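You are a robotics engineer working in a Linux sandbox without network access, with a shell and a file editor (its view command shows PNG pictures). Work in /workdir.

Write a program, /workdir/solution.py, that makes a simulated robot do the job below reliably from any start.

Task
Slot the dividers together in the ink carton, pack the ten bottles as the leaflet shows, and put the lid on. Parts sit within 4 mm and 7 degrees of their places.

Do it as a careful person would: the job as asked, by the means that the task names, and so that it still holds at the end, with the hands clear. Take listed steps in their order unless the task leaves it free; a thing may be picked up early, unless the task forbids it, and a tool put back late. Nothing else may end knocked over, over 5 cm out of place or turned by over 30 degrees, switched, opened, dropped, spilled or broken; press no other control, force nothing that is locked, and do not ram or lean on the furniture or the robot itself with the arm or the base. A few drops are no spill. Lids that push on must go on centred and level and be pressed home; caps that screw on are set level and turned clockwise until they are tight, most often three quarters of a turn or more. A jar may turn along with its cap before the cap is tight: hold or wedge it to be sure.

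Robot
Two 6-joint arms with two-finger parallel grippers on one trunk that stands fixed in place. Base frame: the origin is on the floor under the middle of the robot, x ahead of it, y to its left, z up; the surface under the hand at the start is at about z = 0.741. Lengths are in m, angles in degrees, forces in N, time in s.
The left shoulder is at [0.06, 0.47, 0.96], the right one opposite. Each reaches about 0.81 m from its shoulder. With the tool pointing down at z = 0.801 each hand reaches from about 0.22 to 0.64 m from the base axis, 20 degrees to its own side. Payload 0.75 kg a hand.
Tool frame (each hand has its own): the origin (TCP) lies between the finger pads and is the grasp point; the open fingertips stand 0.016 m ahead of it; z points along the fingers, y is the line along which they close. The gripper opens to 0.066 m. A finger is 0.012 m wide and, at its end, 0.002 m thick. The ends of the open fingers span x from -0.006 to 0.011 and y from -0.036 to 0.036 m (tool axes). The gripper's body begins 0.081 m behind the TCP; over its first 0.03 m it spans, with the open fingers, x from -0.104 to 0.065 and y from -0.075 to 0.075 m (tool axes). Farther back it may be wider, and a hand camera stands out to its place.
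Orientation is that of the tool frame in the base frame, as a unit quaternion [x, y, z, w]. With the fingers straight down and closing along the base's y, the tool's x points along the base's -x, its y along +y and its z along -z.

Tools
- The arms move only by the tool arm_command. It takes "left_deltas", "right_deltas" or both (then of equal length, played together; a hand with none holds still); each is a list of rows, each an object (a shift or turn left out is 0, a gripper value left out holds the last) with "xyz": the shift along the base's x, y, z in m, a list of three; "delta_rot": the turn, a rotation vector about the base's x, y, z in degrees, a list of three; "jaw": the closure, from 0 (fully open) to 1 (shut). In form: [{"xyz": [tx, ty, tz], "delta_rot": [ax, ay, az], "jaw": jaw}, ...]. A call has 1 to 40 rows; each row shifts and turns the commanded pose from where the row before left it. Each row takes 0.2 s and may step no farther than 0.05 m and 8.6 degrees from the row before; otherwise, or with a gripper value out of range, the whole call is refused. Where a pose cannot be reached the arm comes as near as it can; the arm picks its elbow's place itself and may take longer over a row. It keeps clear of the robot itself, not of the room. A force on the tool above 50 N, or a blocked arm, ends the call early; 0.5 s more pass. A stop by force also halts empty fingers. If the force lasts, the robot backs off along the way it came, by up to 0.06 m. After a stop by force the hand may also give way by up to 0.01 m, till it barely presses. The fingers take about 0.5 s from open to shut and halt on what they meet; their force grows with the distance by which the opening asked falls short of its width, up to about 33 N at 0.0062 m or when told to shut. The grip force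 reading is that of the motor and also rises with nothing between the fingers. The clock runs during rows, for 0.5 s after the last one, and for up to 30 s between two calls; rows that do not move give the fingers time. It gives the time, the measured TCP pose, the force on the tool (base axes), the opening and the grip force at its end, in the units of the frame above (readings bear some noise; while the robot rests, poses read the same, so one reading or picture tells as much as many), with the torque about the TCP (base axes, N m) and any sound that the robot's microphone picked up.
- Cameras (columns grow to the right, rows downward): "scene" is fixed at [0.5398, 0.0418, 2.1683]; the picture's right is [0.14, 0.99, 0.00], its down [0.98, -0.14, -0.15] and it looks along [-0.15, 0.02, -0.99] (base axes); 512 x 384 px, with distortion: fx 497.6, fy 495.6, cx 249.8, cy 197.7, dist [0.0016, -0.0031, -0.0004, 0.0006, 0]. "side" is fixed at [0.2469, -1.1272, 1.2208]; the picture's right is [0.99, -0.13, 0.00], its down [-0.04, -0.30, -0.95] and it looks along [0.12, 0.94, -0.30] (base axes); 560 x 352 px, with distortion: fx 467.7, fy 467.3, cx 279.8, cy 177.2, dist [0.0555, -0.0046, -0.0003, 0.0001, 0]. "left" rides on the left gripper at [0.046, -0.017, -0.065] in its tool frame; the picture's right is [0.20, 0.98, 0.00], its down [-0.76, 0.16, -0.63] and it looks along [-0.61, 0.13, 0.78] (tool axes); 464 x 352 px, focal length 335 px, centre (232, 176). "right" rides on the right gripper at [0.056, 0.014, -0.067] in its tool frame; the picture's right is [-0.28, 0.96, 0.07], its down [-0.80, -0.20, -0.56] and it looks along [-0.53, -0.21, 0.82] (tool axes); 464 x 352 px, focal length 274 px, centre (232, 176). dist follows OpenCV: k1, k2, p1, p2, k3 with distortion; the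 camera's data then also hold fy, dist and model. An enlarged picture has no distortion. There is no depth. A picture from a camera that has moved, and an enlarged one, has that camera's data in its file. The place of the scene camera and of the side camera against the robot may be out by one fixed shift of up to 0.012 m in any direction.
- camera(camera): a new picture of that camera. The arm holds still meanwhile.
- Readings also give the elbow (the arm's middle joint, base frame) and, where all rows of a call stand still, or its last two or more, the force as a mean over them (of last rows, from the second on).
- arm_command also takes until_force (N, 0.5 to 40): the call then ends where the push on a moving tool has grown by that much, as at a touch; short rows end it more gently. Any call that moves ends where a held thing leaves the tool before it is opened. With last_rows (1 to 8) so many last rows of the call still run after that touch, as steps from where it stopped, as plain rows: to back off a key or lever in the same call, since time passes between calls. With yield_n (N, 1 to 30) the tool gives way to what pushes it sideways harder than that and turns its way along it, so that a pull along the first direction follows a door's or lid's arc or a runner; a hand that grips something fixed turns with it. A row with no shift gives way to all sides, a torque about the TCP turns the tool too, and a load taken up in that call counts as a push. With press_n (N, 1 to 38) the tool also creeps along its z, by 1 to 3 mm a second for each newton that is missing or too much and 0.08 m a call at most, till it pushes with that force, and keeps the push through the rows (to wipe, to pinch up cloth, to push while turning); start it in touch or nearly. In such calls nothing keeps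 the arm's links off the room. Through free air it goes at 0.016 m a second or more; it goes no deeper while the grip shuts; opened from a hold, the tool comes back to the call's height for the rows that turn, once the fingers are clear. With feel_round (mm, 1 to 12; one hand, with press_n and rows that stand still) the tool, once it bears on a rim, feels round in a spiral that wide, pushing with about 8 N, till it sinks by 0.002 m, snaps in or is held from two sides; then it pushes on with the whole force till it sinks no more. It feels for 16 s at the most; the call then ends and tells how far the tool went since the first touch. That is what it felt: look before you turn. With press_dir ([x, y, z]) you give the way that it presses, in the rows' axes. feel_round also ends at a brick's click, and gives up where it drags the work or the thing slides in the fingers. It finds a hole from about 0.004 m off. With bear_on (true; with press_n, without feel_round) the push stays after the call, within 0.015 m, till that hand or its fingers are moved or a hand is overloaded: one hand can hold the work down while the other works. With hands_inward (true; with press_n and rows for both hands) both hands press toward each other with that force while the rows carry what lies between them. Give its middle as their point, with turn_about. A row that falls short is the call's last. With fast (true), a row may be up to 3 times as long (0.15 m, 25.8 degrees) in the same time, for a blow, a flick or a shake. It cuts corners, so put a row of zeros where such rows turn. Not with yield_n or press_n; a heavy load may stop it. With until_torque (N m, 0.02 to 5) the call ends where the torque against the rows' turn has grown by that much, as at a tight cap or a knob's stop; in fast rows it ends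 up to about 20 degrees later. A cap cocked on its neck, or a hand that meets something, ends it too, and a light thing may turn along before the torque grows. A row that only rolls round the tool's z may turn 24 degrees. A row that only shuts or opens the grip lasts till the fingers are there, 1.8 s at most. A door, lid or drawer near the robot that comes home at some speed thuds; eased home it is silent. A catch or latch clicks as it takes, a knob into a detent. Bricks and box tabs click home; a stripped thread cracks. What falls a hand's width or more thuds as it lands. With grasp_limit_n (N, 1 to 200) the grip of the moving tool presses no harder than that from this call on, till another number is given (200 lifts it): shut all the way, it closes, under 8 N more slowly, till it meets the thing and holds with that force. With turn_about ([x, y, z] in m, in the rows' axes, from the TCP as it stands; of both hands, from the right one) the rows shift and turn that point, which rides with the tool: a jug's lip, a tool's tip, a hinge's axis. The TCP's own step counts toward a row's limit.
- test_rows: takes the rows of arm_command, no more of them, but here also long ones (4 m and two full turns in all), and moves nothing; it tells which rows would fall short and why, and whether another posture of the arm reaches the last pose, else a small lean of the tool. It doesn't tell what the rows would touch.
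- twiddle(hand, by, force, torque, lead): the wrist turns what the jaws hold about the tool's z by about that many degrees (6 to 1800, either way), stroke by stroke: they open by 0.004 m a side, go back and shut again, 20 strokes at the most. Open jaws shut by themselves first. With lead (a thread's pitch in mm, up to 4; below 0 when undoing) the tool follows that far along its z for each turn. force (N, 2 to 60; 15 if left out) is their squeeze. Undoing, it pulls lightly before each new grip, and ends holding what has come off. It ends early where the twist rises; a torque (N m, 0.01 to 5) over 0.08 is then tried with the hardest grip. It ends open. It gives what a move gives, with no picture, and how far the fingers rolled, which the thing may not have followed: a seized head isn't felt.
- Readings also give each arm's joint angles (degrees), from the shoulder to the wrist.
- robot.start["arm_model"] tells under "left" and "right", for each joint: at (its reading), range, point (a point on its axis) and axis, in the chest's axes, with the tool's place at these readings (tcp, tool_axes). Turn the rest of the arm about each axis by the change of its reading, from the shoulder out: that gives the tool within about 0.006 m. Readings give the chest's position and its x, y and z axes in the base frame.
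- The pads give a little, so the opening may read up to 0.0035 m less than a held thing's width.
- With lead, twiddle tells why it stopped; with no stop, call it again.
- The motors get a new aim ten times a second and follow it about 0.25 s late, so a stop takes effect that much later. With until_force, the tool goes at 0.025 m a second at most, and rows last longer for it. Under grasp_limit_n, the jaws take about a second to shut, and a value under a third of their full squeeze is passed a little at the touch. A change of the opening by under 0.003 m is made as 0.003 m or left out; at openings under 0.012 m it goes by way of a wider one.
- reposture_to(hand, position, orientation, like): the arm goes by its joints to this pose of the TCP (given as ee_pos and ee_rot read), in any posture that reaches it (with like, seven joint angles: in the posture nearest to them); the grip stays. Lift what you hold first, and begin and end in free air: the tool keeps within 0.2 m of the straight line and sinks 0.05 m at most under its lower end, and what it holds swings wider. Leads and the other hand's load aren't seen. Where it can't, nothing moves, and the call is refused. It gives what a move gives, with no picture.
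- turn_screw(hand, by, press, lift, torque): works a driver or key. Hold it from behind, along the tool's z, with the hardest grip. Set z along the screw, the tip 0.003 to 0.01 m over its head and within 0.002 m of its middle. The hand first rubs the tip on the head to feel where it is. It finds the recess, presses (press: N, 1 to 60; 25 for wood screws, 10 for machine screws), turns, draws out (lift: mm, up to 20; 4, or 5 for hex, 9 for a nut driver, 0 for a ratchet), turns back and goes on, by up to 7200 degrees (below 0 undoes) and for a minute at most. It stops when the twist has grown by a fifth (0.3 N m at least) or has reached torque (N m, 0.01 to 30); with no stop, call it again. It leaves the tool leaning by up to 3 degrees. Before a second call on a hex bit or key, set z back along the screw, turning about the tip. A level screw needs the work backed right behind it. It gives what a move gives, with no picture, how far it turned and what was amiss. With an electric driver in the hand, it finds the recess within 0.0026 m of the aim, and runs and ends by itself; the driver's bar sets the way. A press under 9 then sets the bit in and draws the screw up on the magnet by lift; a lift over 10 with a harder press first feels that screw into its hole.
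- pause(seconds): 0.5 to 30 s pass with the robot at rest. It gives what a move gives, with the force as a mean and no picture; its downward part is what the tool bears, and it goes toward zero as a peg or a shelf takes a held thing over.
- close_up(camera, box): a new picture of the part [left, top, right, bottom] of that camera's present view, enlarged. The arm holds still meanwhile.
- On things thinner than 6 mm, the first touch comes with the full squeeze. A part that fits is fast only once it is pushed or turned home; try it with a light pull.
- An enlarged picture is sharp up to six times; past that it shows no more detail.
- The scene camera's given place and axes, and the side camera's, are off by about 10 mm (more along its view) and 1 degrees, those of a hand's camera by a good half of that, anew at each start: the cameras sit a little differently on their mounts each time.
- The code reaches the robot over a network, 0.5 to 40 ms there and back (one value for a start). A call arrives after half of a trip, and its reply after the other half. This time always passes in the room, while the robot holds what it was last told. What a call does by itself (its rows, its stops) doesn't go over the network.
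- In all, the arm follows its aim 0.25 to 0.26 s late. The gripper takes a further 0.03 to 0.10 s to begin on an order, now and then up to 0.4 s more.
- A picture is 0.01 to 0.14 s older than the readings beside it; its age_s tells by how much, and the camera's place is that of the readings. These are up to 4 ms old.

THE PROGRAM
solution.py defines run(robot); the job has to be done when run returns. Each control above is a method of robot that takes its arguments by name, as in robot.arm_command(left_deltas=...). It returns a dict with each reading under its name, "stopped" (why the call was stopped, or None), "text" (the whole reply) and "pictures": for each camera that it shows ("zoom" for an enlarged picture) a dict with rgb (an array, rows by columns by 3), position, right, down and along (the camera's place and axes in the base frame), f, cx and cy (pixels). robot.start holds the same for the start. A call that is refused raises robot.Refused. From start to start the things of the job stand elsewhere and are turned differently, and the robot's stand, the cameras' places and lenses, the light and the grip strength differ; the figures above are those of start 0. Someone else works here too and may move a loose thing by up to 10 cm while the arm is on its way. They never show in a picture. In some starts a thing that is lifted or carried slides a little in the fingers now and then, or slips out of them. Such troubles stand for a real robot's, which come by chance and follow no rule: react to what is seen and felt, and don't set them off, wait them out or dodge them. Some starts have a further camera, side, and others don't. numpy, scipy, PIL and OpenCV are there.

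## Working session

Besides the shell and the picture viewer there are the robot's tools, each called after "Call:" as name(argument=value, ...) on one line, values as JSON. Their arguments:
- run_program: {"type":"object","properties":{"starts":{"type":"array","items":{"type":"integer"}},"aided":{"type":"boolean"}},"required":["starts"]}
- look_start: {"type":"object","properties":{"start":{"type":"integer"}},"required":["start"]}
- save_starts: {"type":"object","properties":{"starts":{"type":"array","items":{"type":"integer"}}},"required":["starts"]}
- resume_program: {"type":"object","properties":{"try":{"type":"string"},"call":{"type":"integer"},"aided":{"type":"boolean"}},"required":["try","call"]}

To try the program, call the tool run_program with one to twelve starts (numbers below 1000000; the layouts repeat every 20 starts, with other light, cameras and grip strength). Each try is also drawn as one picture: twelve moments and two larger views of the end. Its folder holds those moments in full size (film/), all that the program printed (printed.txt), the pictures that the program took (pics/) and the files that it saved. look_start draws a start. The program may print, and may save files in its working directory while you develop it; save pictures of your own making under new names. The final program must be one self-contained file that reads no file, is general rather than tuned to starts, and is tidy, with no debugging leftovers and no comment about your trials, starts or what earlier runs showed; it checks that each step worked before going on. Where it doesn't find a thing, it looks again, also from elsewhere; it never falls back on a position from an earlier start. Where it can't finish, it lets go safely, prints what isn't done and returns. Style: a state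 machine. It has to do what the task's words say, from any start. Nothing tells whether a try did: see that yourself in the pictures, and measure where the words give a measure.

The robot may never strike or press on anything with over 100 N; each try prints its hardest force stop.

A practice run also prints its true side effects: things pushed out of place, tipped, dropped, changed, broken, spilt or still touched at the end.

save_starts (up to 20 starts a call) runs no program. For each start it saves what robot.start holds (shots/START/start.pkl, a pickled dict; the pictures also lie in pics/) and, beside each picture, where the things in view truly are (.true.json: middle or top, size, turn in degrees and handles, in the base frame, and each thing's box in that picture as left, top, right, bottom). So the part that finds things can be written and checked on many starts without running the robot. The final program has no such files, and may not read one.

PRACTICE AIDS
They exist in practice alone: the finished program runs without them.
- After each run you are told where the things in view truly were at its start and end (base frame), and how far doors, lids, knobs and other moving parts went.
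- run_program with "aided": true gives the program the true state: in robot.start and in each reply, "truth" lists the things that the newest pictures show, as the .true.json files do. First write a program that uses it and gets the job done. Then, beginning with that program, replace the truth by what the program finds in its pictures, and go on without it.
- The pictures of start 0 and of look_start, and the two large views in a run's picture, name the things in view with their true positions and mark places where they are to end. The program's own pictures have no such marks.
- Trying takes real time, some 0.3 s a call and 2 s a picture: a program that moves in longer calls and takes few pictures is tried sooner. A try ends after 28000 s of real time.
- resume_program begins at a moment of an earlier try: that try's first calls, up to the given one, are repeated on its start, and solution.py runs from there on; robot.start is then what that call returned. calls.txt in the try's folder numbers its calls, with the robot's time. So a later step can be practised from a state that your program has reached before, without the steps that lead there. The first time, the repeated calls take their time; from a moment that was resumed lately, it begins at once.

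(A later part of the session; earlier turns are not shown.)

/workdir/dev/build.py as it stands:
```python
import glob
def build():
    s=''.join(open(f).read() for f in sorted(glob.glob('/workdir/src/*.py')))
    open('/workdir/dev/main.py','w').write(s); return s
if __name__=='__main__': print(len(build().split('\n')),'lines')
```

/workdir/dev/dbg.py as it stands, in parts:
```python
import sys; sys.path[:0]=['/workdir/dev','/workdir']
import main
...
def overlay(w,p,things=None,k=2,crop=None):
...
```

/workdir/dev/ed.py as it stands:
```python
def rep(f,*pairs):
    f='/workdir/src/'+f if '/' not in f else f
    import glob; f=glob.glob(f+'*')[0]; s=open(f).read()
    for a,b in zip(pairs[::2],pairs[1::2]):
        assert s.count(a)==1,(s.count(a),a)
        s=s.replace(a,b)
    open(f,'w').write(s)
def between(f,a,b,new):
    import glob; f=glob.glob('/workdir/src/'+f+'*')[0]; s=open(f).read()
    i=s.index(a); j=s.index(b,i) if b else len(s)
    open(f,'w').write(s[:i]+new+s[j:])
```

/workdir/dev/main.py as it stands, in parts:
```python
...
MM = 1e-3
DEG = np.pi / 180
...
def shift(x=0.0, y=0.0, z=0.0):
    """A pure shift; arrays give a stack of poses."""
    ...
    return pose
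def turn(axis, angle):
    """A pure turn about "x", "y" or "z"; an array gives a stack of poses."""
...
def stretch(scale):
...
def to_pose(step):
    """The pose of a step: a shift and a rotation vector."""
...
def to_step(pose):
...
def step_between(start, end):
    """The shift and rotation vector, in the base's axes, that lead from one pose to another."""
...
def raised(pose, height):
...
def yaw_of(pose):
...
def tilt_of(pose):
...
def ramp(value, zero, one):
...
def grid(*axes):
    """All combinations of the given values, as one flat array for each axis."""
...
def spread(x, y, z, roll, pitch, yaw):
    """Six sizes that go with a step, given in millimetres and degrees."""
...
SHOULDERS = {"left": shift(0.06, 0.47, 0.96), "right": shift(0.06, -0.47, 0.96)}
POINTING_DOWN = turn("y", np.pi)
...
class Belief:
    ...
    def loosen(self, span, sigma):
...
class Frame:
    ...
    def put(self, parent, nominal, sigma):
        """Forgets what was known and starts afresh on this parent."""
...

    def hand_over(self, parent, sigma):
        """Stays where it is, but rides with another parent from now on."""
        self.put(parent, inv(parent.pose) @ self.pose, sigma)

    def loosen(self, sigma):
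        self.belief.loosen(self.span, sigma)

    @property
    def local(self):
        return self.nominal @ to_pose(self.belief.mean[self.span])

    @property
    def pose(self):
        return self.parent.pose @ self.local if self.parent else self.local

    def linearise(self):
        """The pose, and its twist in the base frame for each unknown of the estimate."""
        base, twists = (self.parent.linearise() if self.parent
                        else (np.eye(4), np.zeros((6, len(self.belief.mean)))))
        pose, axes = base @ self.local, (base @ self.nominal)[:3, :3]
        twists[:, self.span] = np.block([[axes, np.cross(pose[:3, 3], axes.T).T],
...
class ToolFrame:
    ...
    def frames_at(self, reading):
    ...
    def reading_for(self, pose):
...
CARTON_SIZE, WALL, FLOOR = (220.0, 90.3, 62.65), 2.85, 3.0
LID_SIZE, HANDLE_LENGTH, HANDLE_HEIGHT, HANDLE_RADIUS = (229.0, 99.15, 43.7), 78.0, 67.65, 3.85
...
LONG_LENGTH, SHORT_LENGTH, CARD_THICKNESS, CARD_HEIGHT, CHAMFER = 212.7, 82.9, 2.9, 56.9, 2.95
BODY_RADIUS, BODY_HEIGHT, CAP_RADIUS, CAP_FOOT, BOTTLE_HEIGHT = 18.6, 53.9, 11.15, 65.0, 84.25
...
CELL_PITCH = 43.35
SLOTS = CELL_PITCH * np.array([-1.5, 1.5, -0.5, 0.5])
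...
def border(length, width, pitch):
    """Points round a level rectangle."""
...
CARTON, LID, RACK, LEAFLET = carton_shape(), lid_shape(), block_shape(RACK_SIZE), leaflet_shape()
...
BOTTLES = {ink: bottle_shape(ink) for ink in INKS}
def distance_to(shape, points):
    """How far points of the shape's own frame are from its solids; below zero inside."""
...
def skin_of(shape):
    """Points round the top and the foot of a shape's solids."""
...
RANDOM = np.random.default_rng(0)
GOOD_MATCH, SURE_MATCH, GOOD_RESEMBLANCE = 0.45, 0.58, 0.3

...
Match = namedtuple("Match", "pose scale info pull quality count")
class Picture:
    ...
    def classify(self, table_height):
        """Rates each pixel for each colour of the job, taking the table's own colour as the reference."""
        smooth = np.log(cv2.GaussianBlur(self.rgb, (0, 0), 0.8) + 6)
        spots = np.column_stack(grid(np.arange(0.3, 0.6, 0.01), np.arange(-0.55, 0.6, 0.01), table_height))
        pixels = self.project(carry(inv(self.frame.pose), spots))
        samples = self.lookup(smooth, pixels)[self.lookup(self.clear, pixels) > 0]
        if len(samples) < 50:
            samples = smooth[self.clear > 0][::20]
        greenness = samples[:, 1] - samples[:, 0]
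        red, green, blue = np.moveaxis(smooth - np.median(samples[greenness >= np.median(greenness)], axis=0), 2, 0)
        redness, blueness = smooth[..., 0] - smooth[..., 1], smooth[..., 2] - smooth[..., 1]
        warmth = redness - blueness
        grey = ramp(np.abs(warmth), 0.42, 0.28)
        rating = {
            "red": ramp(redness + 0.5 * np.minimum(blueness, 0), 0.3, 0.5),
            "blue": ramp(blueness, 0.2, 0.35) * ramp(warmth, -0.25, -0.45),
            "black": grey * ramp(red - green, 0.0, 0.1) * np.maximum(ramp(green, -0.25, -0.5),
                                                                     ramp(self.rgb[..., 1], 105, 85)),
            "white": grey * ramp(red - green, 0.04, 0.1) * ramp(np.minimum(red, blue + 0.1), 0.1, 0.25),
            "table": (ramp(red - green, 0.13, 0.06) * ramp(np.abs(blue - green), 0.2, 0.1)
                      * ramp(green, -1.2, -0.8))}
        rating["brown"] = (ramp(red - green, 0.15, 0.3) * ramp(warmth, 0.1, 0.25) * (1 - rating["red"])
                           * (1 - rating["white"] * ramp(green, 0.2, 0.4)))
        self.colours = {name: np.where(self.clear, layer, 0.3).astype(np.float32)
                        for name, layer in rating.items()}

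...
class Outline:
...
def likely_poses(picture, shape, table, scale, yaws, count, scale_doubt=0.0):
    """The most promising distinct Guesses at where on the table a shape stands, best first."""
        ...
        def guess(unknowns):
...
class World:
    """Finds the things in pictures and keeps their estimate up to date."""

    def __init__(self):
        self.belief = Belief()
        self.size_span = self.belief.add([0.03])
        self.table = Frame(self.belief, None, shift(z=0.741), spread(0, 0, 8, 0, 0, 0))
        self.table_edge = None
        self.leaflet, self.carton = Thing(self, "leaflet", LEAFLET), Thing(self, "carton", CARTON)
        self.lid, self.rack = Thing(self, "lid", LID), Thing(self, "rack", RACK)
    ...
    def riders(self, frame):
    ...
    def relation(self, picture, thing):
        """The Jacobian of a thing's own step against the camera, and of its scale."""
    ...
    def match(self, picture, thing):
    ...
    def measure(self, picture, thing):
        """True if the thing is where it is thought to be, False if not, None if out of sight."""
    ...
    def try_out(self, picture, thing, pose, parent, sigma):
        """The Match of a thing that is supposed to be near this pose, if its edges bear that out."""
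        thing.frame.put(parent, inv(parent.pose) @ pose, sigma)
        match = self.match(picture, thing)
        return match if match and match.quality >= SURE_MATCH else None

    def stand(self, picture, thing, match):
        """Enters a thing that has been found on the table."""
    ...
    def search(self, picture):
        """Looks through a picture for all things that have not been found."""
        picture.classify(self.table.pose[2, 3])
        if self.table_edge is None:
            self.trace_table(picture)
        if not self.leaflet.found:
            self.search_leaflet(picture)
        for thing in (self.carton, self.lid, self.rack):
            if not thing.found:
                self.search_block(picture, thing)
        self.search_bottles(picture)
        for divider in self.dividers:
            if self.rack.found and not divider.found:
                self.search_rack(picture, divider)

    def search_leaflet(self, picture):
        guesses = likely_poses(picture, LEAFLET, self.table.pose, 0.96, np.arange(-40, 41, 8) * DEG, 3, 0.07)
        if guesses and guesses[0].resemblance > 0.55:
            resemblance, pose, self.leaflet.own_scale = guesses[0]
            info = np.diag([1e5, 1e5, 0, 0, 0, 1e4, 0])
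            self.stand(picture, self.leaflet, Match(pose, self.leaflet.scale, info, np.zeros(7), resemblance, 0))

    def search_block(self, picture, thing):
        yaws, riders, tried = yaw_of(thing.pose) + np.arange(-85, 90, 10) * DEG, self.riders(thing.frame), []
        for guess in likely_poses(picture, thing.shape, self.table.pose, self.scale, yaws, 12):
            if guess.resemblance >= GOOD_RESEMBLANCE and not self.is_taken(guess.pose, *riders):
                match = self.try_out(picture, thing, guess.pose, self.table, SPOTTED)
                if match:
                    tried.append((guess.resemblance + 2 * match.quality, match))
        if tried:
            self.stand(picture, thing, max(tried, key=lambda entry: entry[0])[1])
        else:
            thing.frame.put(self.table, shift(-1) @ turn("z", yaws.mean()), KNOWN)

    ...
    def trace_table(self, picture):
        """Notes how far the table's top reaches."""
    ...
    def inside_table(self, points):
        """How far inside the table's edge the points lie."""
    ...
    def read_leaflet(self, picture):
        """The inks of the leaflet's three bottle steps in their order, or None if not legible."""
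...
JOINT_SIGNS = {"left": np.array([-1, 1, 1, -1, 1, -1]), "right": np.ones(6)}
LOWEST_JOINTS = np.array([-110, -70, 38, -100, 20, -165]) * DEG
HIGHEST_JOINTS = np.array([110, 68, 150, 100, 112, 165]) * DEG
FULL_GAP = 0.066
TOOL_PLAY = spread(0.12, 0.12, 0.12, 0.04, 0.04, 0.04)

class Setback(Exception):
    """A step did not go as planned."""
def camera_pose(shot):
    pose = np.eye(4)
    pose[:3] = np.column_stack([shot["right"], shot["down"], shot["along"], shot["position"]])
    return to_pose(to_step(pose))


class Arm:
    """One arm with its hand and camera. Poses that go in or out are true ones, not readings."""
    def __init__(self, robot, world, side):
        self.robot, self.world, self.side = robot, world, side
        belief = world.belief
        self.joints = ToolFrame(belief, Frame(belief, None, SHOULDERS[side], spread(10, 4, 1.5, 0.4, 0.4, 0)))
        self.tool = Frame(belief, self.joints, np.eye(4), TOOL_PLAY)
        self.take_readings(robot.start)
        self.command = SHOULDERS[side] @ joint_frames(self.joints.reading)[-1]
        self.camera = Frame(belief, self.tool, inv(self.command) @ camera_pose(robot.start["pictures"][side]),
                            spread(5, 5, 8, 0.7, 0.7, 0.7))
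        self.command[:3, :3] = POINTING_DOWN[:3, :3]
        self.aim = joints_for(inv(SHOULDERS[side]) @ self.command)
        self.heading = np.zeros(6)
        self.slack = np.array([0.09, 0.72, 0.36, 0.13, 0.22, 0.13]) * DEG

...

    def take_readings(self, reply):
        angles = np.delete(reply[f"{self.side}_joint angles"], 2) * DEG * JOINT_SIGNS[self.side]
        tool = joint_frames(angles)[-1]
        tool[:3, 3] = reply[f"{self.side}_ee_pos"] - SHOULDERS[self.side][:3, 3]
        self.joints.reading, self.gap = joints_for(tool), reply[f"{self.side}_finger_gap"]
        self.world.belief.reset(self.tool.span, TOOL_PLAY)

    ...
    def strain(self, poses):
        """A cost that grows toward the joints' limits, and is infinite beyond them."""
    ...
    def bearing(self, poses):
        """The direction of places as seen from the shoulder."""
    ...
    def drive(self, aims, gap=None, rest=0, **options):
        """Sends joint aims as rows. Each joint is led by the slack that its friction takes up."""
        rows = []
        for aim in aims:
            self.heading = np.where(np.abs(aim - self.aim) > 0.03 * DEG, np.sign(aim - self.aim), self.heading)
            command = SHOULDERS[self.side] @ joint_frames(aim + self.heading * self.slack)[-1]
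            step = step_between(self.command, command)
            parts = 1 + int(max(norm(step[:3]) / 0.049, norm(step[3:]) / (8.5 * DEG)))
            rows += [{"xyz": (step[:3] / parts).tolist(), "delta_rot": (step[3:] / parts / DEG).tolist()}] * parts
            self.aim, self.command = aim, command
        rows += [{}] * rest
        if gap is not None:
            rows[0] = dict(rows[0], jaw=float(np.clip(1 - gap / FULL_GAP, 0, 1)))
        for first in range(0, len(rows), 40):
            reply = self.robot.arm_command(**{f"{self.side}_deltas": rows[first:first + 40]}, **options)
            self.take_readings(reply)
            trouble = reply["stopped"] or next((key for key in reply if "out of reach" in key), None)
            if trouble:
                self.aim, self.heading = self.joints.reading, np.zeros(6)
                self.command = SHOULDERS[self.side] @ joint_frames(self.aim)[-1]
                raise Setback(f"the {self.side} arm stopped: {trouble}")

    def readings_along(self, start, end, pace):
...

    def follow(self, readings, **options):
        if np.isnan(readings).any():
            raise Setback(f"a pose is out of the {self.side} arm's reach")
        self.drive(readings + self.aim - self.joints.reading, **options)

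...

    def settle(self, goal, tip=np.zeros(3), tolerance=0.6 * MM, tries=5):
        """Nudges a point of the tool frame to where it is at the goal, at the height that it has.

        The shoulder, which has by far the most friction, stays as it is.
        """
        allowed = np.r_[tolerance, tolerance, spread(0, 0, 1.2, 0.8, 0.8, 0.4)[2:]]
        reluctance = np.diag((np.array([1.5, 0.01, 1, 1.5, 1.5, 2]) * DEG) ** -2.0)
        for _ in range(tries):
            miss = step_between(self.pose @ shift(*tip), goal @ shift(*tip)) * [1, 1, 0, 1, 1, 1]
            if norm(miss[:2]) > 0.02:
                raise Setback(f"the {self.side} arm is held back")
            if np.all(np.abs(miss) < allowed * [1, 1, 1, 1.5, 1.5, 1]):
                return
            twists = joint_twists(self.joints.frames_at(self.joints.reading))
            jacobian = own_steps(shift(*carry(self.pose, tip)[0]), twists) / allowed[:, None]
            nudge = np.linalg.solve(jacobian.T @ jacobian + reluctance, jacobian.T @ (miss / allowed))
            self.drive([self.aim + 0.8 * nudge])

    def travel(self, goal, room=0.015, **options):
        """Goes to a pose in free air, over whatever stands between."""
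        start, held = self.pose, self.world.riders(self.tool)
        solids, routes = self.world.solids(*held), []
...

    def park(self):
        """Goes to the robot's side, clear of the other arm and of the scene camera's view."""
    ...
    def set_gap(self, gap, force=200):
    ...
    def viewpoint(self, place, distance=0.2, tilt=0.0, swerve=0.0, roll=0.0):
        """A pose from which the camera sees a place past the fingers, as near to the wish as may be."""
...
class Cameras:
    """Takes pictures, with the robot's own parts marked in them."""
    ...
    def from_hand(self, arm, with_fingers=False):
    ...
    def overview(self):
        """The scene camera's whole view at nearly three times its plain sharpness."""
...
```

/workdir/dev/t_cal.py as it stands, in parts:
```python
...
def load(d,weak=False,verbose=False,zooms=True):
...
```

View /workdir/v/m.png

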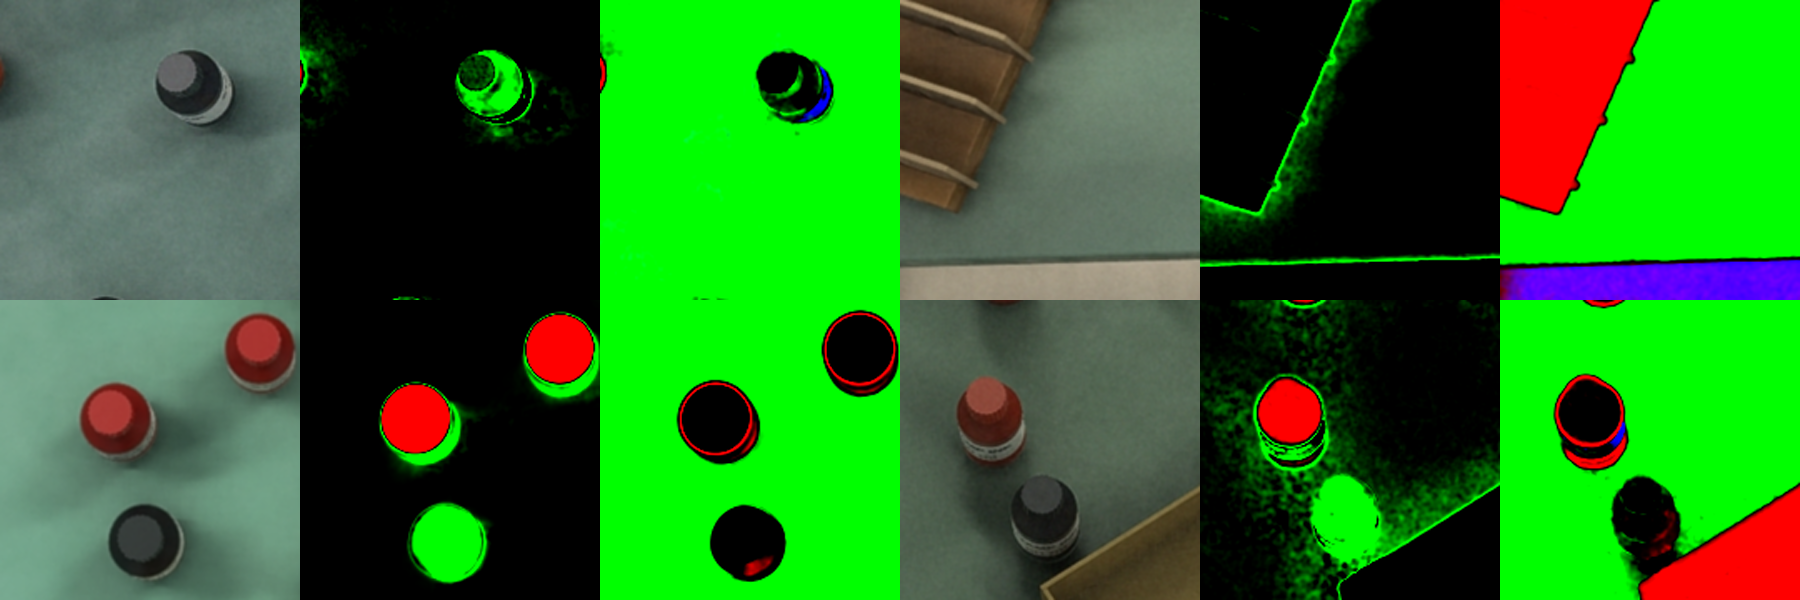

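```bash
cd /workdir/dev && python3 - <<'E'
from ed import *
rep('30','''            "black": grey * ramp(red - green, 0.0, 0.1) * np.maximum(ramp(green, -0.25, -0.5),
                                                                     ramp(self.rgb[..., 1], 105, 85)),''',
'''            "black": grey * ramp(red - green, 0.05, 0.13) * ramp(green, 0.3, 0.05),''',
'GOOD_MATCH, SURE_MATCH, GOOD_RESEMBLANCE = 0.45, 0.58, 0.3','GOOD_MATCH, SURE_MATCH, GOOD_RESEMBLANCE = 0.45, 0.56, 0.3')
rep('40','''        return match if match and match.quality >= SURE_MATCH else None''','''        return match if match and match.quality >= (GOOD_MATCH if thing is self.rack else SURE_MATCH) else None''',
'for thing in (self.carton, self.lid, self.rack):','for thing in (self.lid, self.carton, self.rack):')
between('40','        guesses = likely_poses(picture, LEAFLET','    def search_block','''        guesses = [guess for scale in (0.88, 0.96, 1.04) for guess in
                   likely_poses(picture, LEAFLET, self.table.pose, scale, np.arange(-35, 36, 7) * DEG, 2, 0.05)]
        best = max(guesses, key=lambda guess: guess.resemblance, default=None)
        if best and best.resemblance > 0.55:
            self.leaflet.own_scale, info = float(best.scale), np.diag([1e5, 1e5, 0, 0, 0, 1e4, 0])
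            self.stand(picture, self.leaflet, Match(best.pose, best.scale, info, np.zeros(7), best.resemblance, 0))

''')
rep('50','''        self.heading = np.zeros(6)
''','''        self.heading, self.lead = np.zeros(6), np.zeros(6)
''','LOWEST_JOINTS = np.array([-110, -70, 38, -100, 20, -165])','LOWEST_JOINTS = np.array([-110, -70, 36, -125, 20, -165])','[110, 68, 150, 100,','[110, 68, 150, 125,',
'self.aim, self.heading = self.joints.reading, np.zeros(6)','self.aim, self.heading = self.joints.reading, np.zeros(6)',
'TOOL_PLAY = spread(0.12, 0.12, 0.12, 0.04, 0.04, 0.04)','TOOL_PLAY = spread(0.2, 0.2, 0.2, 0.05, 0.05, 0.05)',
'start, held = self.pose, self.world','start, held = self.intent, self.world',
'''    def take_readings(''','''    @property
    def intent(self):
        """Where the tool would come to rest if nothing were in its way."""
        return self.joints.frames_at(self.aim - self.lead)[-1]

    def take_readings(''',
'''            self.drive([self.aim + 0.8 * nudge])''','''            self.follow([self.aim - self.lead + 0.8 * nudge])''')
between('50','    def follow(','    def settle(','''    def follow(self, readings, touching=False, **options):
        """Leads the joints through these readings. Free moves teach how far they trail their aim."""
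        if np.isnan(readings).any():
            raise Setback(f"a pose is out of the {self.side} arm's reach")
        self.drive(readings + self.lead, **options)
        if not touching:
            if norm(step_between(self.pose, self.intent)[:3]) > 0.03:
                raise Setback(f"the {self.side} arm is held back")
            self.lead = self.aim - self.joints.reading

    def go(self, goal, pace=0.025, **options):
        """Goes in a straight line; pace is the length of a row."""
        self.follow(self.readings_along(self.intent, goal, pace), **options)

''')
E
cd .. && cat > src/60_plan.py <<'E'


# ------------------------------------------------------------------------------------ planning

CARRYING_HEIGHT = 0.106
APPROACH = 0.07
HALF_TURNS = turn("z", np.array([0, np.pi]))
ANY_TURN = turn("z", np.arange(0, 360, 10) * DEG)

Handling = namedtuple("Handling", "grips costs symmetries width opening force")
Move = namedtuple("Move", "cost arm thing handling grip symmetry base place seat")


def pinch(places, tilts):
    """Tool poses with the middle of the pads at these places, leaning in the plane of the pads."""
    return places @ turn("y", -tilts) @ POINTING_DOWN @ shift(-2.7 * MM, 0, -8 * MM)


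class Planner:
    """Chooses the arm, the grip and the place for each move."""

    def __init__(self, world, arms):
        self.world, self.arms = world, arms

    def handling(self, thing, packing):
        """The ways to hold a thing."""
        world, sized = self.world, self.world.sized
        if thing in world.bottles:
            tilts = np.arange(-20, 36 if packing else 61, 5) * DEG
            return Handling(pinch(sized(z=BOTTLE_HEIGHT - 9.5), tilts), ((tilts - 10 * DEG) / (20 * DEG)) ** 2,
                            ANY_TURN, 2 * CAP_RADIUS * MM, 0.036, 200)
        if thing is world.carton:
            side, along, tilts = grid(np.arange(4), (0, -30, 30, -60, 60), np.arange(-50, 51, 10) * DEG)
            on_end = side % 2
            places = turn("z", side * np.pi / 2) @ sized(
                along / (1 + 1.4 * on_end), (np.where(on_end, *CARTON_SIZE[:2]) - WALL) / 2, CARTON_SIZE[2] - 13)
            return Handling(pinch(places, tilts), (tilts / (35 * DEG)) ** 2 + (along / 20) ** 2 + 1.5 * on_end,
                            HALF_TURNS, WALL * MM, 0.02, 15)
        tilts = np.arange(-40, 41, 10) * DEG
        costs = (tilts / (20 * DEG)) ** 2
        if thing is world.lid:
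            return Handling(pinch(sized(z=HANDLE_HEIGHT), tilts), costs,
                            HALF_TURNS, 2 * HANDLE_RADIUS * MM, 0.03, 200)
        offset, opening = (0, 0.022) if thing is world.long_divider else (-20, 0.016)
        return Handling(pinch(sized(offset, 0, CARD_HEIGHT - 12), tilts), costs,
                        HALF_TURNS, CARD_THICKNESS * MM, opening, 200)

    def awkwardness(self, arm, tools, gap, solids):
        """The cost of taking a thing up, or putting it down, at each of these tool poses."""
        roll = np.nan_to_num(arm.joints.reading_for(tools)[..., [3, 5]])
        cost = (arm.strain(tools) + arm.strain(tools @ shift(z=-APPROACH))
                + arm.strain(raised(tools, CARRYING_HEIGHT)) + np.sum((roll / [0.8, 2.2]) ** 2, axis=-1))
        possible = np.isfinite(cost)
        if possible.any():
            way = tools[possible][:, None] @ shift(z=-np.array([0, 0.02, APPROACH]))
            clearance = arm.clearance(way, gap, solids).min(axis=1)
            cost[possible] += np.where(clearance > 1.5 * MM, 4 * ramp(clearance, 9 * MM, 1.5 * MM) ** 2, np.inf)
        return cost

    def best_move(self, thing, base, places, extra=0.0):
        """The cheapest Move of a thing to one of the places on a base frame, or None."""
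        packing = base is self.world.carton.frame
        handling, solids, best = self.handling(thing, packing), self.world.solids(thing), None
        for arm in self.arms:
            taking = self.awkwardness(arm, thing.pose @ handling.symmetries @ handling.grips[:, None],
                                      handling.opening, solids) + handling.costs[:, None]
            for k in np.argsort(taking.min(axis=1)):
                if taking[k].min() + np.min(extra) >= (best.cost if best else np.inf):
                    break
                ends = places[:, None] @ handling.symmetries
                costs = (taking[k].min() + np.reshape(extra, (-1, 1))
                         + self.awkwardness(arm, base.pose @ ends @ handling.grips[k], handling.opening, solids))
                choice = np.unravel_index(costs.argmin(), costs.shape)
                if costs[choice] < (best.cost if best else np.inf):
                    best = Move(costs[choice], arm, thing, handling, handling.grips[k],
                                handling.symmetries[taking[k].argmin()], base, ends[choice],
                                places[choice[0]] if packing else None)
        return best

    def effort(self, arm, places, tilts):
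        """The cost of working above places with the best of these outward tilts."""
        above = shift(places[..., 0, 3], places[..., 1, 3], self.world.table.pose[2, 3] + 0.18)
        above = above @ turn("z", arm.bearing(places))
        return np.min([arm.strain(pinch(above, tilt * DEG)) + (tilt / 25) ** 2 for tilt in tilts], axis=0)

    def nearest_arm(self, thing):
        return min(self.arms, key=lambda arm: norm((thing.pose - SHOULDERS[arm.side])[:2, 3]))

    def crowding(self, shape, places, solids):
        """How near the solids come to a shape that is put at each of these places on the table."""
        distances = np.full(len(places), 0.2)
        for other, pose in solids:
            near = norm(places[:, :2, 3] - pose[:2, 3], axis=1) < shape.extent + other.extent + 0.06
            points = carry(inv(places[near] @ stretch(self.world.scale)) @ pose, skin_of(other)[::2])
            points[..., 2] = 1 * MM
            distances[near] = np.minimum(distances[near], distance_to(shape, points).min(axis=1))
        return distances

    def work_place(self):
        """Where on the table the carton is best packed, and the bottles that are in the way there."""
        world = self.world
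        x, y, yaw = grid(np.arange(0.25, 0.48, 0.02), np.arange(-0.16, 0.17, 0.02), np.arange(0, 180, 15) * DEG)
        places = np.vstack([[world.carton.frame.local], shift(x, y) @ turn("z", yaw)])
        slots = places[:, None] @ world.sized(SLOTS[:2])
        cells = places[:, None] @ world.sized(*grid((-2 * CELL_PITCH, 2 * CELL_PITCH), (-22, 22)))
        cost = (2 * self.effort(self.nearest_arm(world.rack), slots, [0]).max(axis=1)
                + self.effort(self.nearest_arm(world.lid), places, [0]))
        for arm in self.arms:
            share = np.mean([self.nearest_arm(bottle) is arm for bottle in world.bottles])
            cost += (0.3 + 2 * share) * self.effort(arm, cells, range(0, 31, 5)).clip(max=20).mean(axis=1)
        margin = world.inside_table(carry(places, border(*CARTON_SIZE[:2], 300) * MM * world.scale)).min(axis=1)
        cost += np.where(margin > 8 * MM, 2 * ramp(margin, 0.035, 0.008) ** 2, np.inf)
        cost[0] -= 1.5
        places, cost = places[np.isfinite(cost)], cost[np.isfinite(cost)]
        if not len(places):
            raise Setback("there is no place on the table where both hands reach the carton")
        room = self.crowding(CARTON, places, world.solids(world.carton, *world.bottles))
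        bottles = [bottle for bottle in world.bottles if bottle.found]
        in_the_way = np.array([self.crowding(CARTON, places, [(bottle.shape, bottle.pose)]) < 0.012
                               for bottle in bottles])
        cost += np.where(room > 0.012, ramp(room, 0.04, 0.012), 100) + 0.8 * in_the_way.sum(axis=0)
        return places[cost.argmin()], list(itertools.compress(bottles, in_the_way[:, cost.argmin()]))

    def move_aside(self, thing, reserved=None):
        """A Move of a thing to a free spot on the table from which it is easy to take."""
        world = self.world
        yaws = [0] if thing in world.bottles else np.arange(0, 180, 30) * DEG
        x, y, yaw = grid(np.arange(0.22, 0.66, 0.025), np.arange(-0.6, 0.62, 0.025), yaws)
        places = shift(x, y) @ turn("z", yaw)
        solids = world.solids(thing) + ([] if reserved is None else [(CARTON, reserved)])
        room = self.crowding(thing.shape, places, solids)
        margin = world.inside_table(carry(places, skin_of(thing.shape))).min(axis=1)
        cost = (2 * np.min([self.effort(arm, places, range(0, 41, 5)) for arm in self.arms], axis=0)
                + np.where((room > 0.018) & (margin > 0.02), 2 * ramp(room, 0.06, 0.018), np.inf)
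                + norm(places[:, :2, 3] - thing.pose[:2, 3], axis=1))
        cost[norm(places[:, :2, 3] - thing.pose[:2, 3], axis=1) < 0.03] = np.inf
        order = np.argsort(cost)[:np.isfinite(cost).sum()]
        for first in range(0, min(len(order), 300), 25):
            some = order[first:first + 25]
            move = self.best_move(thing, world.table, places[some], cost[some])
            if move:
                return move
        return None
E
cat > src/70_job.py <<'E'


# --------------------------------------------------------------------------- the state machine

NUDGED = spread(1.5, 1.5, 0, 0, 0, 0.8)
PUT_DOWN = spread(3, 3, 0.1, 0.02, 0.02, 2)
SEATED = spread(1, 1, 1.5, 1, 1, 0.7)


class Job:
    """Each state is a method that does one step, checks it and returns the next state."""

    def __init__(self, robot):
        self.world = World()
        self.arms = [Arm(robot, self.world, side) for side in ("left", "right")]
        self.cameras = Cameras(robot, self.world, self.arms)
        self.planner = Planner(self.world, self.arms)
        self.inks = None
        self.calibrated = False
        self.carton_placed = False
        self.move = None
        self.tries = 0
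        self.setbacks = 0

    def run(self):
        state = self.survey
        while state:
            try:
                state = state()
            except Setback as setback:
                print(f"Setback: {setback}.")
                self.setbacks += 1
                state = self.recover if self.setbacks < 4 else None

    # What is to be done.

    def steps(self):
        """The leaflet's steps: for each the parts that it takes and their seats in the carton."""
        world, sized = self.world, self.world.sized
        steps = [([world.long_divider], sized(0, 0, [FLOOR]))]
        steps += [(world.short_dividers, sized([x], 0, FLOOR) @ turn("z", np.pi / 2)) for x in SLOTS]
        for column, ink in zip(range(2, -3, -1), np.repeat(self.inks, (2, 1, 2))):
            steps.append(([bottle for bottle in world.bottles if bottle.shape is BOTTLES[ink]],
                          sized(self.left_end * column * CELL_PITCH, [-21.8, 21.8], FLOOR)))
        return steps + [([world.lid], sized(0, 0, [FLOOR + BOTTLE_HEIGHT + WALL - LID_SIZE[2]]))]

    # Looking.

    def use(self, arm):
        for other in self.arms:
            if other is not arm:
                other.park()

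    def measure_all(self, picture, within=0.4):
        """Measures the things near a hand's camera, nearest first."""
        def distance(thing):
            return norm((thing.pose - picture.frame.pose)[:3, 3]) - thing.shape.extent

        things = [thing for thing in self.world.things if thing.found and len(thing.shape.edges)]
        return {thing: self.world.measure(picture, thing)
                for thing in sorted(things, key=distance) if distance(thing) < within}

    def survey(self):
        self.use(None)
        picture = self.cameras.overview()
        self.world.search(picture)
        self.inks = self.inks or self.world.read_leaflet(picture)
        self.overview = picture
        return self.choose if self.calibrated else self.calibrate

    def calibrate(self):
        """Each hand looks at the things near it from many sides, which shows up its errors."""
        world = self.world
        views = ((0.24, 10, 0, 0), (0.16, 0, 0, 80), (0.16, 20, 20, -80), (0.14, 35, -20, 30),
                 (0.12, 10, -15, -130), (0.12, 30, 15, 130), (0.10, 15, 0, 0))
        for arm in self.arms:
            self.use(arm)
            near = [thing for thing in [world.carton, world.rack, world.lid] + world.bottles
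                    if thing.found and self.planner.nearest_arm(thing) is arm]
            near.sort(key=lambda thing: norm((thing.pose - SHOULDERS[arm.side])[:2, 3]) - thing.shape.extent)
            for k, (thing, (distance, *angles)) in enumerate(zip(itertools.cycle(near), views)):
                goal = arm.viewpoint(raised(thing.pose, 0.05), distance, *np.multiply(angles, DEG))
                if goal is not None:
                    arm.travel(goal, room=0.04, gap=FULL_GAP, rest=1)
                    picture = self.cameras.from_hand(arm, with_fingers=k < 2)
                    if k < 2:
                        world.align(picture)
                    self.measure_all(picture)
        world.trace_table(self.overview)
        self.calibrated = True
        return self.choose

    # One move of one thing.

    def choose(self):
        world, planner = self.world, self.planner
        self.tries = 0
        if not self.carton_placed:
            place, in_the_way = planner.work_place()
            if in_the_way:
                self.move = planner.move_aside(in_the_way[0], reserved=place)
            elif np.allclose(place, world.carton.frame.local):
                self.carton_placed = True
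                return self.choose
            else:
                self.move = planner.best_move(world.carton, world.table, place[None])
            if not self.move:
                raise Setback("the carton cannot be brought within reach")
            return self.inspect
        if world.long_divider.seat is None:
            self.left_end = np.sign(world.carton.pose[:2, 0] @ [0.3, 1])
        for parts, seats in self.steps():
            seats = np.array([seat for seat in seats if not any(
                part.seat is not None and norm(part.seat - seat) < 0.01 for part in parts)])
            if len(seats):
                loose = [part for part in parts if part.seat is None and part.found]
                moves = [move for part in loose if (move := planner.best_move(part, world.carton.frame, seats))]
                moves = moves or [move for part in loose if (move := planner.move_aside(part))]
                if not moves:
                    raise Setback(f"no {parts[0].name} is within reach")
                self.move = min(moves, key=lambda move: move.cost)
                return self.inspect
        return self.finish

    def grasp_pose(self):
        return self.move.thing.pose @ self.move.symmetry @ self.move.grip

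    def inspect(self):
        """Looks at the thing from just before the grasp, as it may have been moved."""
        arm, thing = self.move.arm, self.move.thing
        self.use(arm)
        arm.travel(self.grasp_pose() @ shift(z=-APPROACH), gap=FULL_GAP, rest=1)
        loose = self.world.rack if thing.frame.parent is self.world.rack.frame else thing
        loose.frame.loosen(NUDGED)
        if not self.measure_all(self.cameras.from_hand(arm), within=0.2).get(thing):
            thing.found = False
            raise Setback(f"the {thing.name} is not where it was")
        return self.grasp

    def grasp(self):
        arm, thing, handling = self.move.arm, self.move.thing, self.move.handling
        goal = self.grasp_pose()
        arm.go(goal @ shift(z=-0.045), gap=handling.opening)
        arm.go(goal @ shift(z=-0.027), pace=0.01)
        arm.settle(goal @ shift(z=-0.027), tolerance=2 * MM)
        arm.go(goal @ shift(z=-0.005), pace=0.01)
        arm.go(goal, pace=0.005)
        arm.settle(goal, tolerance=1 * MM, tries=3)
        arm.set_gap(0, handling.force)
        if not handling.width * 0.25 < arm.gap < handling.width + 3 * MM:
            raise Setback(f"the fingers missed the {thing.name}")
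        held = inv(arm.pose) @ thing.pose @ self.move.symmetry @ self.move.grip
        held = to_pose(to_step(held) * [1, 0, 1, 0, 1, 0]) @ inv(self.move.grip)
        thing.frame.put(arm.tool, held, spread(0.5, 0.3, 0.5, 0.5, 0.5, 0.4))
        arm.go(raised(arm.intent, 0.025), pace=0.008, touching=True)
        arm.go(raised(goal, CARRYING_HEIGHT))
        return self.carry

    def place_pose(self, lift=0.0):
        """The tool pose that has the held thing so far above its place."""
        return raised(self.move.base.pose @ self.move.place @ inv(self.move.thing.frame.local), lift)

    def lift(self):
        return self.move.thing.pose[2, 3] - (self.move.base.pose @ self.move.place)[2, 3]

    def entry(self):
        """The lift at which the held thing meets the carton's rim."""
        if self.move.seat is None:
            return 0.0
        return CARTON_SIZE[2] * MM * self.world.scale - self.move.seat[2, 3]

    def check_load(self):
        arm, thing = self.move.arm, self.move.thing
        thing.frame.loosen(spread(1, 0.2, 2, 0.5, 1.5, 0.3))
        picture = self.cameras.from_hand(arm)
        if not self.world.measure(picture, thing):
            raise Setback(f"the {thing.name} does not sit in the fingers as it should")
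        return picture

    def carry(self):
        arm, world = self.move.arm, self.world
        arm.travel(self.place_pose(CARRYING_HEIGHT - self.move.place[2, 3]), room=0.008)
        return self.align

    def align(self):
        arm, thing, world = self.move.arm, self.move.thing, self.world
        arm.go(self.place_pose(self.entry() + 0.018), pace=0.015, rest=1)
        picture = self.check_load()
        if self.move.seat is not None:
            world.carton.frame.loosen(NUDGED / 3)
            for other in [world.carton] + world.riders(world.carton.frame):
                world.measure(picture, other)
        arm.go(self.place_pose(self.entry() + 0.005), pace=0.005)
        if self.move.seat is not None:
            arm.settle(self.place_pose(), thing.frame.local[:3, 3])
        return self.lower

    def lower(self):
        arm = self.move.arm
        stages = [lift for lift in (self.entry() - 0.008, self.entry() - 0.025, 0.012) if 0.006 < lift < self.entry()]
        for lift in stages:
            arm.go(self.place_pose(lift), pace=0.005, touching=True)
            if self.lift() > lift + 0.005:
                return self.back_off
        for push in (0.001, 0.003, 0.006, 0.01):
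            arm.go(self.place_pose(-push), pace=0.004, touching=True)
            if self.lift() < 0.8 * MM:
                break
        return self.release if self.lift() < 2.5 * MM else self.back_off

    def back_off(self):
        self.move.arm.go(self.place_pose(self.entry() + 0.04), pace=0.01)
        self.world.carton.frame.loosen(NUDGED)
        self.tries += 1
        if self.tries > 3:
            raise Setback(f"the {self.move.thing.name} does not go in")
        return self.align

    def release(self):
        move = self.move
        arm, thing = move.arm, move.thing
        arm.set_gap(move.handling.opening)
        if move.seat is None:
            pose = thing.pose
            thing.frame.put(move.base, shift(*pose[:2, 3]) @ turn("z", yaw_of(pose)), PUT_DOWN)
        else:
            thing.frame.put(move.base, move.place, SEATED)
            move.base.loosen(NUDGED)
        arm.go(arm.pose @ shift(z=-0.03), pace=0.01)
        arm.go(arm.pose @ shift(z=0.03 - APPROACH), gap=FULL_GAP, rest=1)
        return self.verify

    def verify(self):
        move, world = self.move, self.world
        picture = self.cameras.from_hand(move.arm)
        if move.seat is not None:
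            world.measure(picture, world.carton)
        if not world.measure(picture, move.thing):
            raise Setback(f"the {move.thing.name} is not where it was put")
        move.thing.seat = move.seat
        self.carton_placed |= move.thing is world.carton
        return self.choose

    def recover(self):
        return None

    def finish(self):
        self.use(None)
        return None


def run(robot):
    Job(robot).run()
E
cat > dev/harness.py <<'E'
import os; os.environ['OMP_NUM_THREADS']=os.environ['OPENBLAS_NUM_THREADS']='1'
import sys,pickle,time,traceback; sys.path[:0]=['/workdir/dev','/workdir']
from dbg import *
np.set_printoptions(precision=1,suppress=True,linewidth=200,floatmode='fixed')
U=spread(1,1,1,1,1,1)
class Done(BaseException): pass
class Rec:
    def __init__(s,robot): s.r=robot; s.start=robot.start; s.Refused=robot.Refused; s.f=open('replies.pkl','wb'); pickle.dump(robot.start,s.f); s.n=0; s.t=0; s.truth=[]; s.last={}
    def __getattr__(s,name):
        def call(**kw):
            r=getattr(s.r,name)(**kw); pickle.dump((name,kw,r),s.f); s.f.flush(); s.n+=1; s.t=r.get('time',s.t); s.truth=r.get('truth',[])
            if 'time' in r: s.last=r
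            return r
        return call
class Replay:
    class Refused(Exception): pass
    def __init__(s,d,upto=1e9): s.f=open(d+'/replies.pkl','rb'); s.start=pickle.load(s.f); s.n=0; s.t=0; s.truth=[]; s.upto=upto; s.last={}
    def __getattr__(s,name):
        def call(**kw):
            try: n,k,r=pickle.load(s.f)
            except EOFError: raise Done
            if n!=name or s.n>=s.upto or k.get('camera')!=kw.get('camera'): raise Done
            s.n+=1; s.t=r.get('time',s.t); s.truth=r.get('truth',[])
            if 'time' in r: s.last=r
            return r
        return call
def go(R,out='.',show=(),hook=None):
    log=open(out+'/log.txt','w'); job=Job(R); w=job.world; P=lambda *a: print(*a,file=log,flush=True); pend=[]
    os.makedirs(out+'/ov',exist_ok=True)
    def flush():
        for n,p,bad in pend:
            if bad or n in show: cv2.imwrite(out+'/ov/%03d.png'%n,overlay(w,p,k=2 if p.rgb.shape[1]<700 else 1))
        pend.clear()
    def wrap(cls,name,after=None,before=None):
        if not hasattr(cls,name): return
        f=getattr(cls,name)
        def g(s,*a,**k):
            b=before(s,*a,**k) if before else None; r=f(s,*a,**k)
            if after: after(s,r,b,*a,**k)
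            return r
        g.__name__=name; setattr(cls,name,g)
    def rel(t):
        m=job.move; T=m.base.pose@m.place; e=step_between(T,t.pose); C=m.base.pose[:3,:3].T; s='est %s'%(np.r_[C@e[:3],C@e[3:]]/U)
        c=[u for u in R.truth if 'carton' in u['name']]; us=[u for u in R.truth if u['name'].split()[-1]==t.name.split()[-1]]
        if c and us and m.seat is not None:
            h=us[0]['size'][2]/2; u=min(us,key=lambda u:norm(u['centre']-(t.pose@shift(z=h))[:3,3]-(c[0]['centre']-(w.carton.pose@shift(z=.031))[:3,3])))
            s+=' true-est %s tilt %s'%((C@(np.subtract(u['centre'],c[0]['centre'])-((t.pose@w.sized(z=(BOTTLE_HEIGHT if 'bottle' in t.name else CARD_HEIGHT)/2))-w.carton.pose@w.sized(z=CARTON_SIZE[2]/2))[:3,3]))*1000,u['tilt'])
        return s
    for name,f in list(vars(Job).items()):
        if name in 'survey seek calibrate choose inspect grasp carry align lower back_off release verify recover finish press give_up read_leaflet look_closer place_carton final_check set_down'.split():
            def aft(s,r,b,name=name):
                flush(); m=s.move; x=''
                if name in('choose','place_carton') and m and r==s.inspect: x='%s %s cost %.1f at %s -> %s %s q %s'%(m.arm.side,m.thing.name,m.cost,m.thing.pose[:2,3]*1000,'seat' if m.seat is not None else 'table',np.r_[m.place[:2,3]*1000,yaw_of(m.place)/DEG],m.arm.joints.reading_for(m.base.pose@m.place@m.grip)/DEG)+' tilt %.0f'%(180-tilt_of(m.grip)/DEG)
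                if name in ('align','lower','verify','press'): x=rel(m.thing)
                if name=='survey': x='missing %s %s'%([t.name for t in w.things if not t.found],s.inks)
                if name=='calibrate': x='L %.1f '%(w.scale*220)+' '.join(str(w.belief.mean[A.joints.span]/DEG) for A in s.arms)
                P('%d t%.0f %s>%s %s'%(R.n,R.t,name.upper(),getattr(r,'__name__',r),x))
            wrap(Job,name,aft)
    wrap(Cameras,'develop',lambda s,r,b,*a,**k: pend.append([R.n,r,False]))
    last=[None]
    wrap(World,'match',lambda s,r,b,*a,**k: last.__setitem__(0,r))
    def meas(s,r,b,p,t,*a,**k):
        m=last[0]
        if m:
            J=s.relation(p,t); P('    see',R.n,t.name,'q%.2f n%d'%(m.quality,m.count),to_step(inv(b)@inv(p.frame.pose)@t.pose)/U,'sd',np.sqrt(np.abs(np.diag(J@s.belief.cov@J.T)))[:6]/U,'' if r else 'FAIL')
            if not r and pend: pend[-1][2]=True
    wrap(World,'measure',meas,lambda s,p,t,*a,**k: inv(p.frame.pose)@t.pose)
    wrap(Arm,'drive',lambda s,r,b,*a,**k: P('      mv',R.n,s.side[0],s.pose[:3,3]*1000,'off',step_between(s.intent,s.pose)/U,'lead',(s.aim-s.joints.reading)/DEG,s.heading.astype(int),'gap %.1f'%(s.gap*1000),'F',np.array(R.last[s.side+'_force'])),lambda *a,**k: flush())
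    main.print=lambda *a: (P('PRINT',R.n,*a),print(R.n,*a))
    if hook: hook(job,P)
    try: job.run()
    except Done: pass
    except Exception: P(traceback.format_exc()); print(traceback.format_exc()[-600:])
    flush(); return job
def run(robot):
    R=Rec(robot); t=time.process_time(); job=go(R); w=job.world
    print('packed',sum(t.seat is not None for t in w.things),'cpu %.0f'%(time.process_time()-t))
    for cam in ('side','scene'):
        if cam in robot.start['pictures']:
            c=robot.start['pictures'][cam]; d=raised(w.carton.pose,.05)[:3,3]-c['position']; z=d@c['along']; H,W=c['rgb'].shape[:2]
            u=c['cx']+c['f']*(d@c['right'])/z; v=c['cy']+c['f']*(d@c['down'])/z; k=.17*c['f']/z
            robot.close_up(camera=cam,box=[max(0,int(u-k)),max(0,int(v-k*.7)),min(W,int(u+k)),min(H,int(v+k*.7))])
if __name__=='__main__':
    os.makedirs('/tmp/rp',exist_ok=True); show=[int(x) for x in sys.argv[2:]]
    go(Replay(sys.argv[1],max(show) if show else 1e9),'/tmp/rp',show)
E
cat > solution.py <<'E'
import sys; sys.path.insert(0,'/workdir/dev')
from harness import run
E
python3 dev/build.py && python3 -c "import solution"
```

```text
1579 lines
```

Call:
run_program(starts=[101], aided=true)

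```text
start 101: the program ran to its end; ended at 194 s after 109 calls; force stops 0; side effects: none; picture: runs/013_start101/film.png
truly, at the start (base frame, m): ink carton middle [0.481, 0.105, 0.76], turned 44.0 degrees; long divider middle [0.494, 0.354, 0.765], turned -96.0 degrees; short divider middle [0.359, 0.37, 0.765], turned 84.0 degrees; short divider middle [0.393, 0.366, 0.765], turned 84.0 degrees; short divider middle [0.427, 0.362, 0.765], turned 84.0 degrees; short divider middle [0.461, 0.358, 0.765], turned 84.0 degrees; ink bottle middle [0.434, -0.041, 0.771], turned -58.0 degrees; ink bottle middle [0.467, -0.173, 0.771], turned -138.0 degrees; ink bottle middle [0.636, -0.056, 0.771], turned -37.0 degrees; ink bottle middle [0.335, 0.191, 0.771], turned -95.0 degrees; ink bottle middle [0.547, -0.412, 0.771], turned 179.0 degrees; ink bottle middle [0.341, 0.009, 0.771], turned 54.0 degrees; ink bottle middle [0.521, -0.023, 0.771], turned -75.0 degrees; ink bottle middle [0.609, -0.29, 0.771], turned 94.0 degrees; ink bottle middle [0.634, 0.219, 0.771], turned -69.0 degrees; ink bottle middle [0.394, -0.204, 0.771], turned -35.0 degrees
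truly, at the end (base frame, m): ink carton middle [0.34, 0.055, 0.76], turned -90.0 degrees; long divider middle [0.353, 0.054, 0.735], turned -90.0 degrees; short divider middle [0.357, 0.37, 0.765], turned 83.0 degrees; short divider middle [0.391, 0.366, 0.765], turned 83.0 degrees; short divider middle [0.425, 0.362, 0.765], turned 83.0 degrees; short divider middle [0.459, 0.358, 0.765], turned 83.0 degrees; ink bottle middle [0.434, -0.041, 0.771], turned -58.0 degrees; ink bottle middle [0.467, -0.173, 0.771], turned -138.0 degrees; ink bottle middle [0.636, -0.056, 0.771], turned -37.0 degrees; ink bottle middle [0.335, 0.191, 0.771], turned -95.0 degrees; ink bottle middle [0.547, -0.412, 0.771], turned 179.0 degrees; ink bottle middle [0.336, -0.128, 0.771], turned 55.0 degrees; ink bottle middle [0.521, -0.023, 0.771], turned -75.0 degrees; ink bottle middle [0.609, -0.29, 0.771], turned 94.0 degrees; ink bottle middle [0.634, 0.219, 0.771], turned -69.0 degrees; ink bottle middle [0.394, -0.204, 0.771], turned -35.0 degrees
107 Setback: the long divider is not where it was put.
packed 0 cpu 12
```

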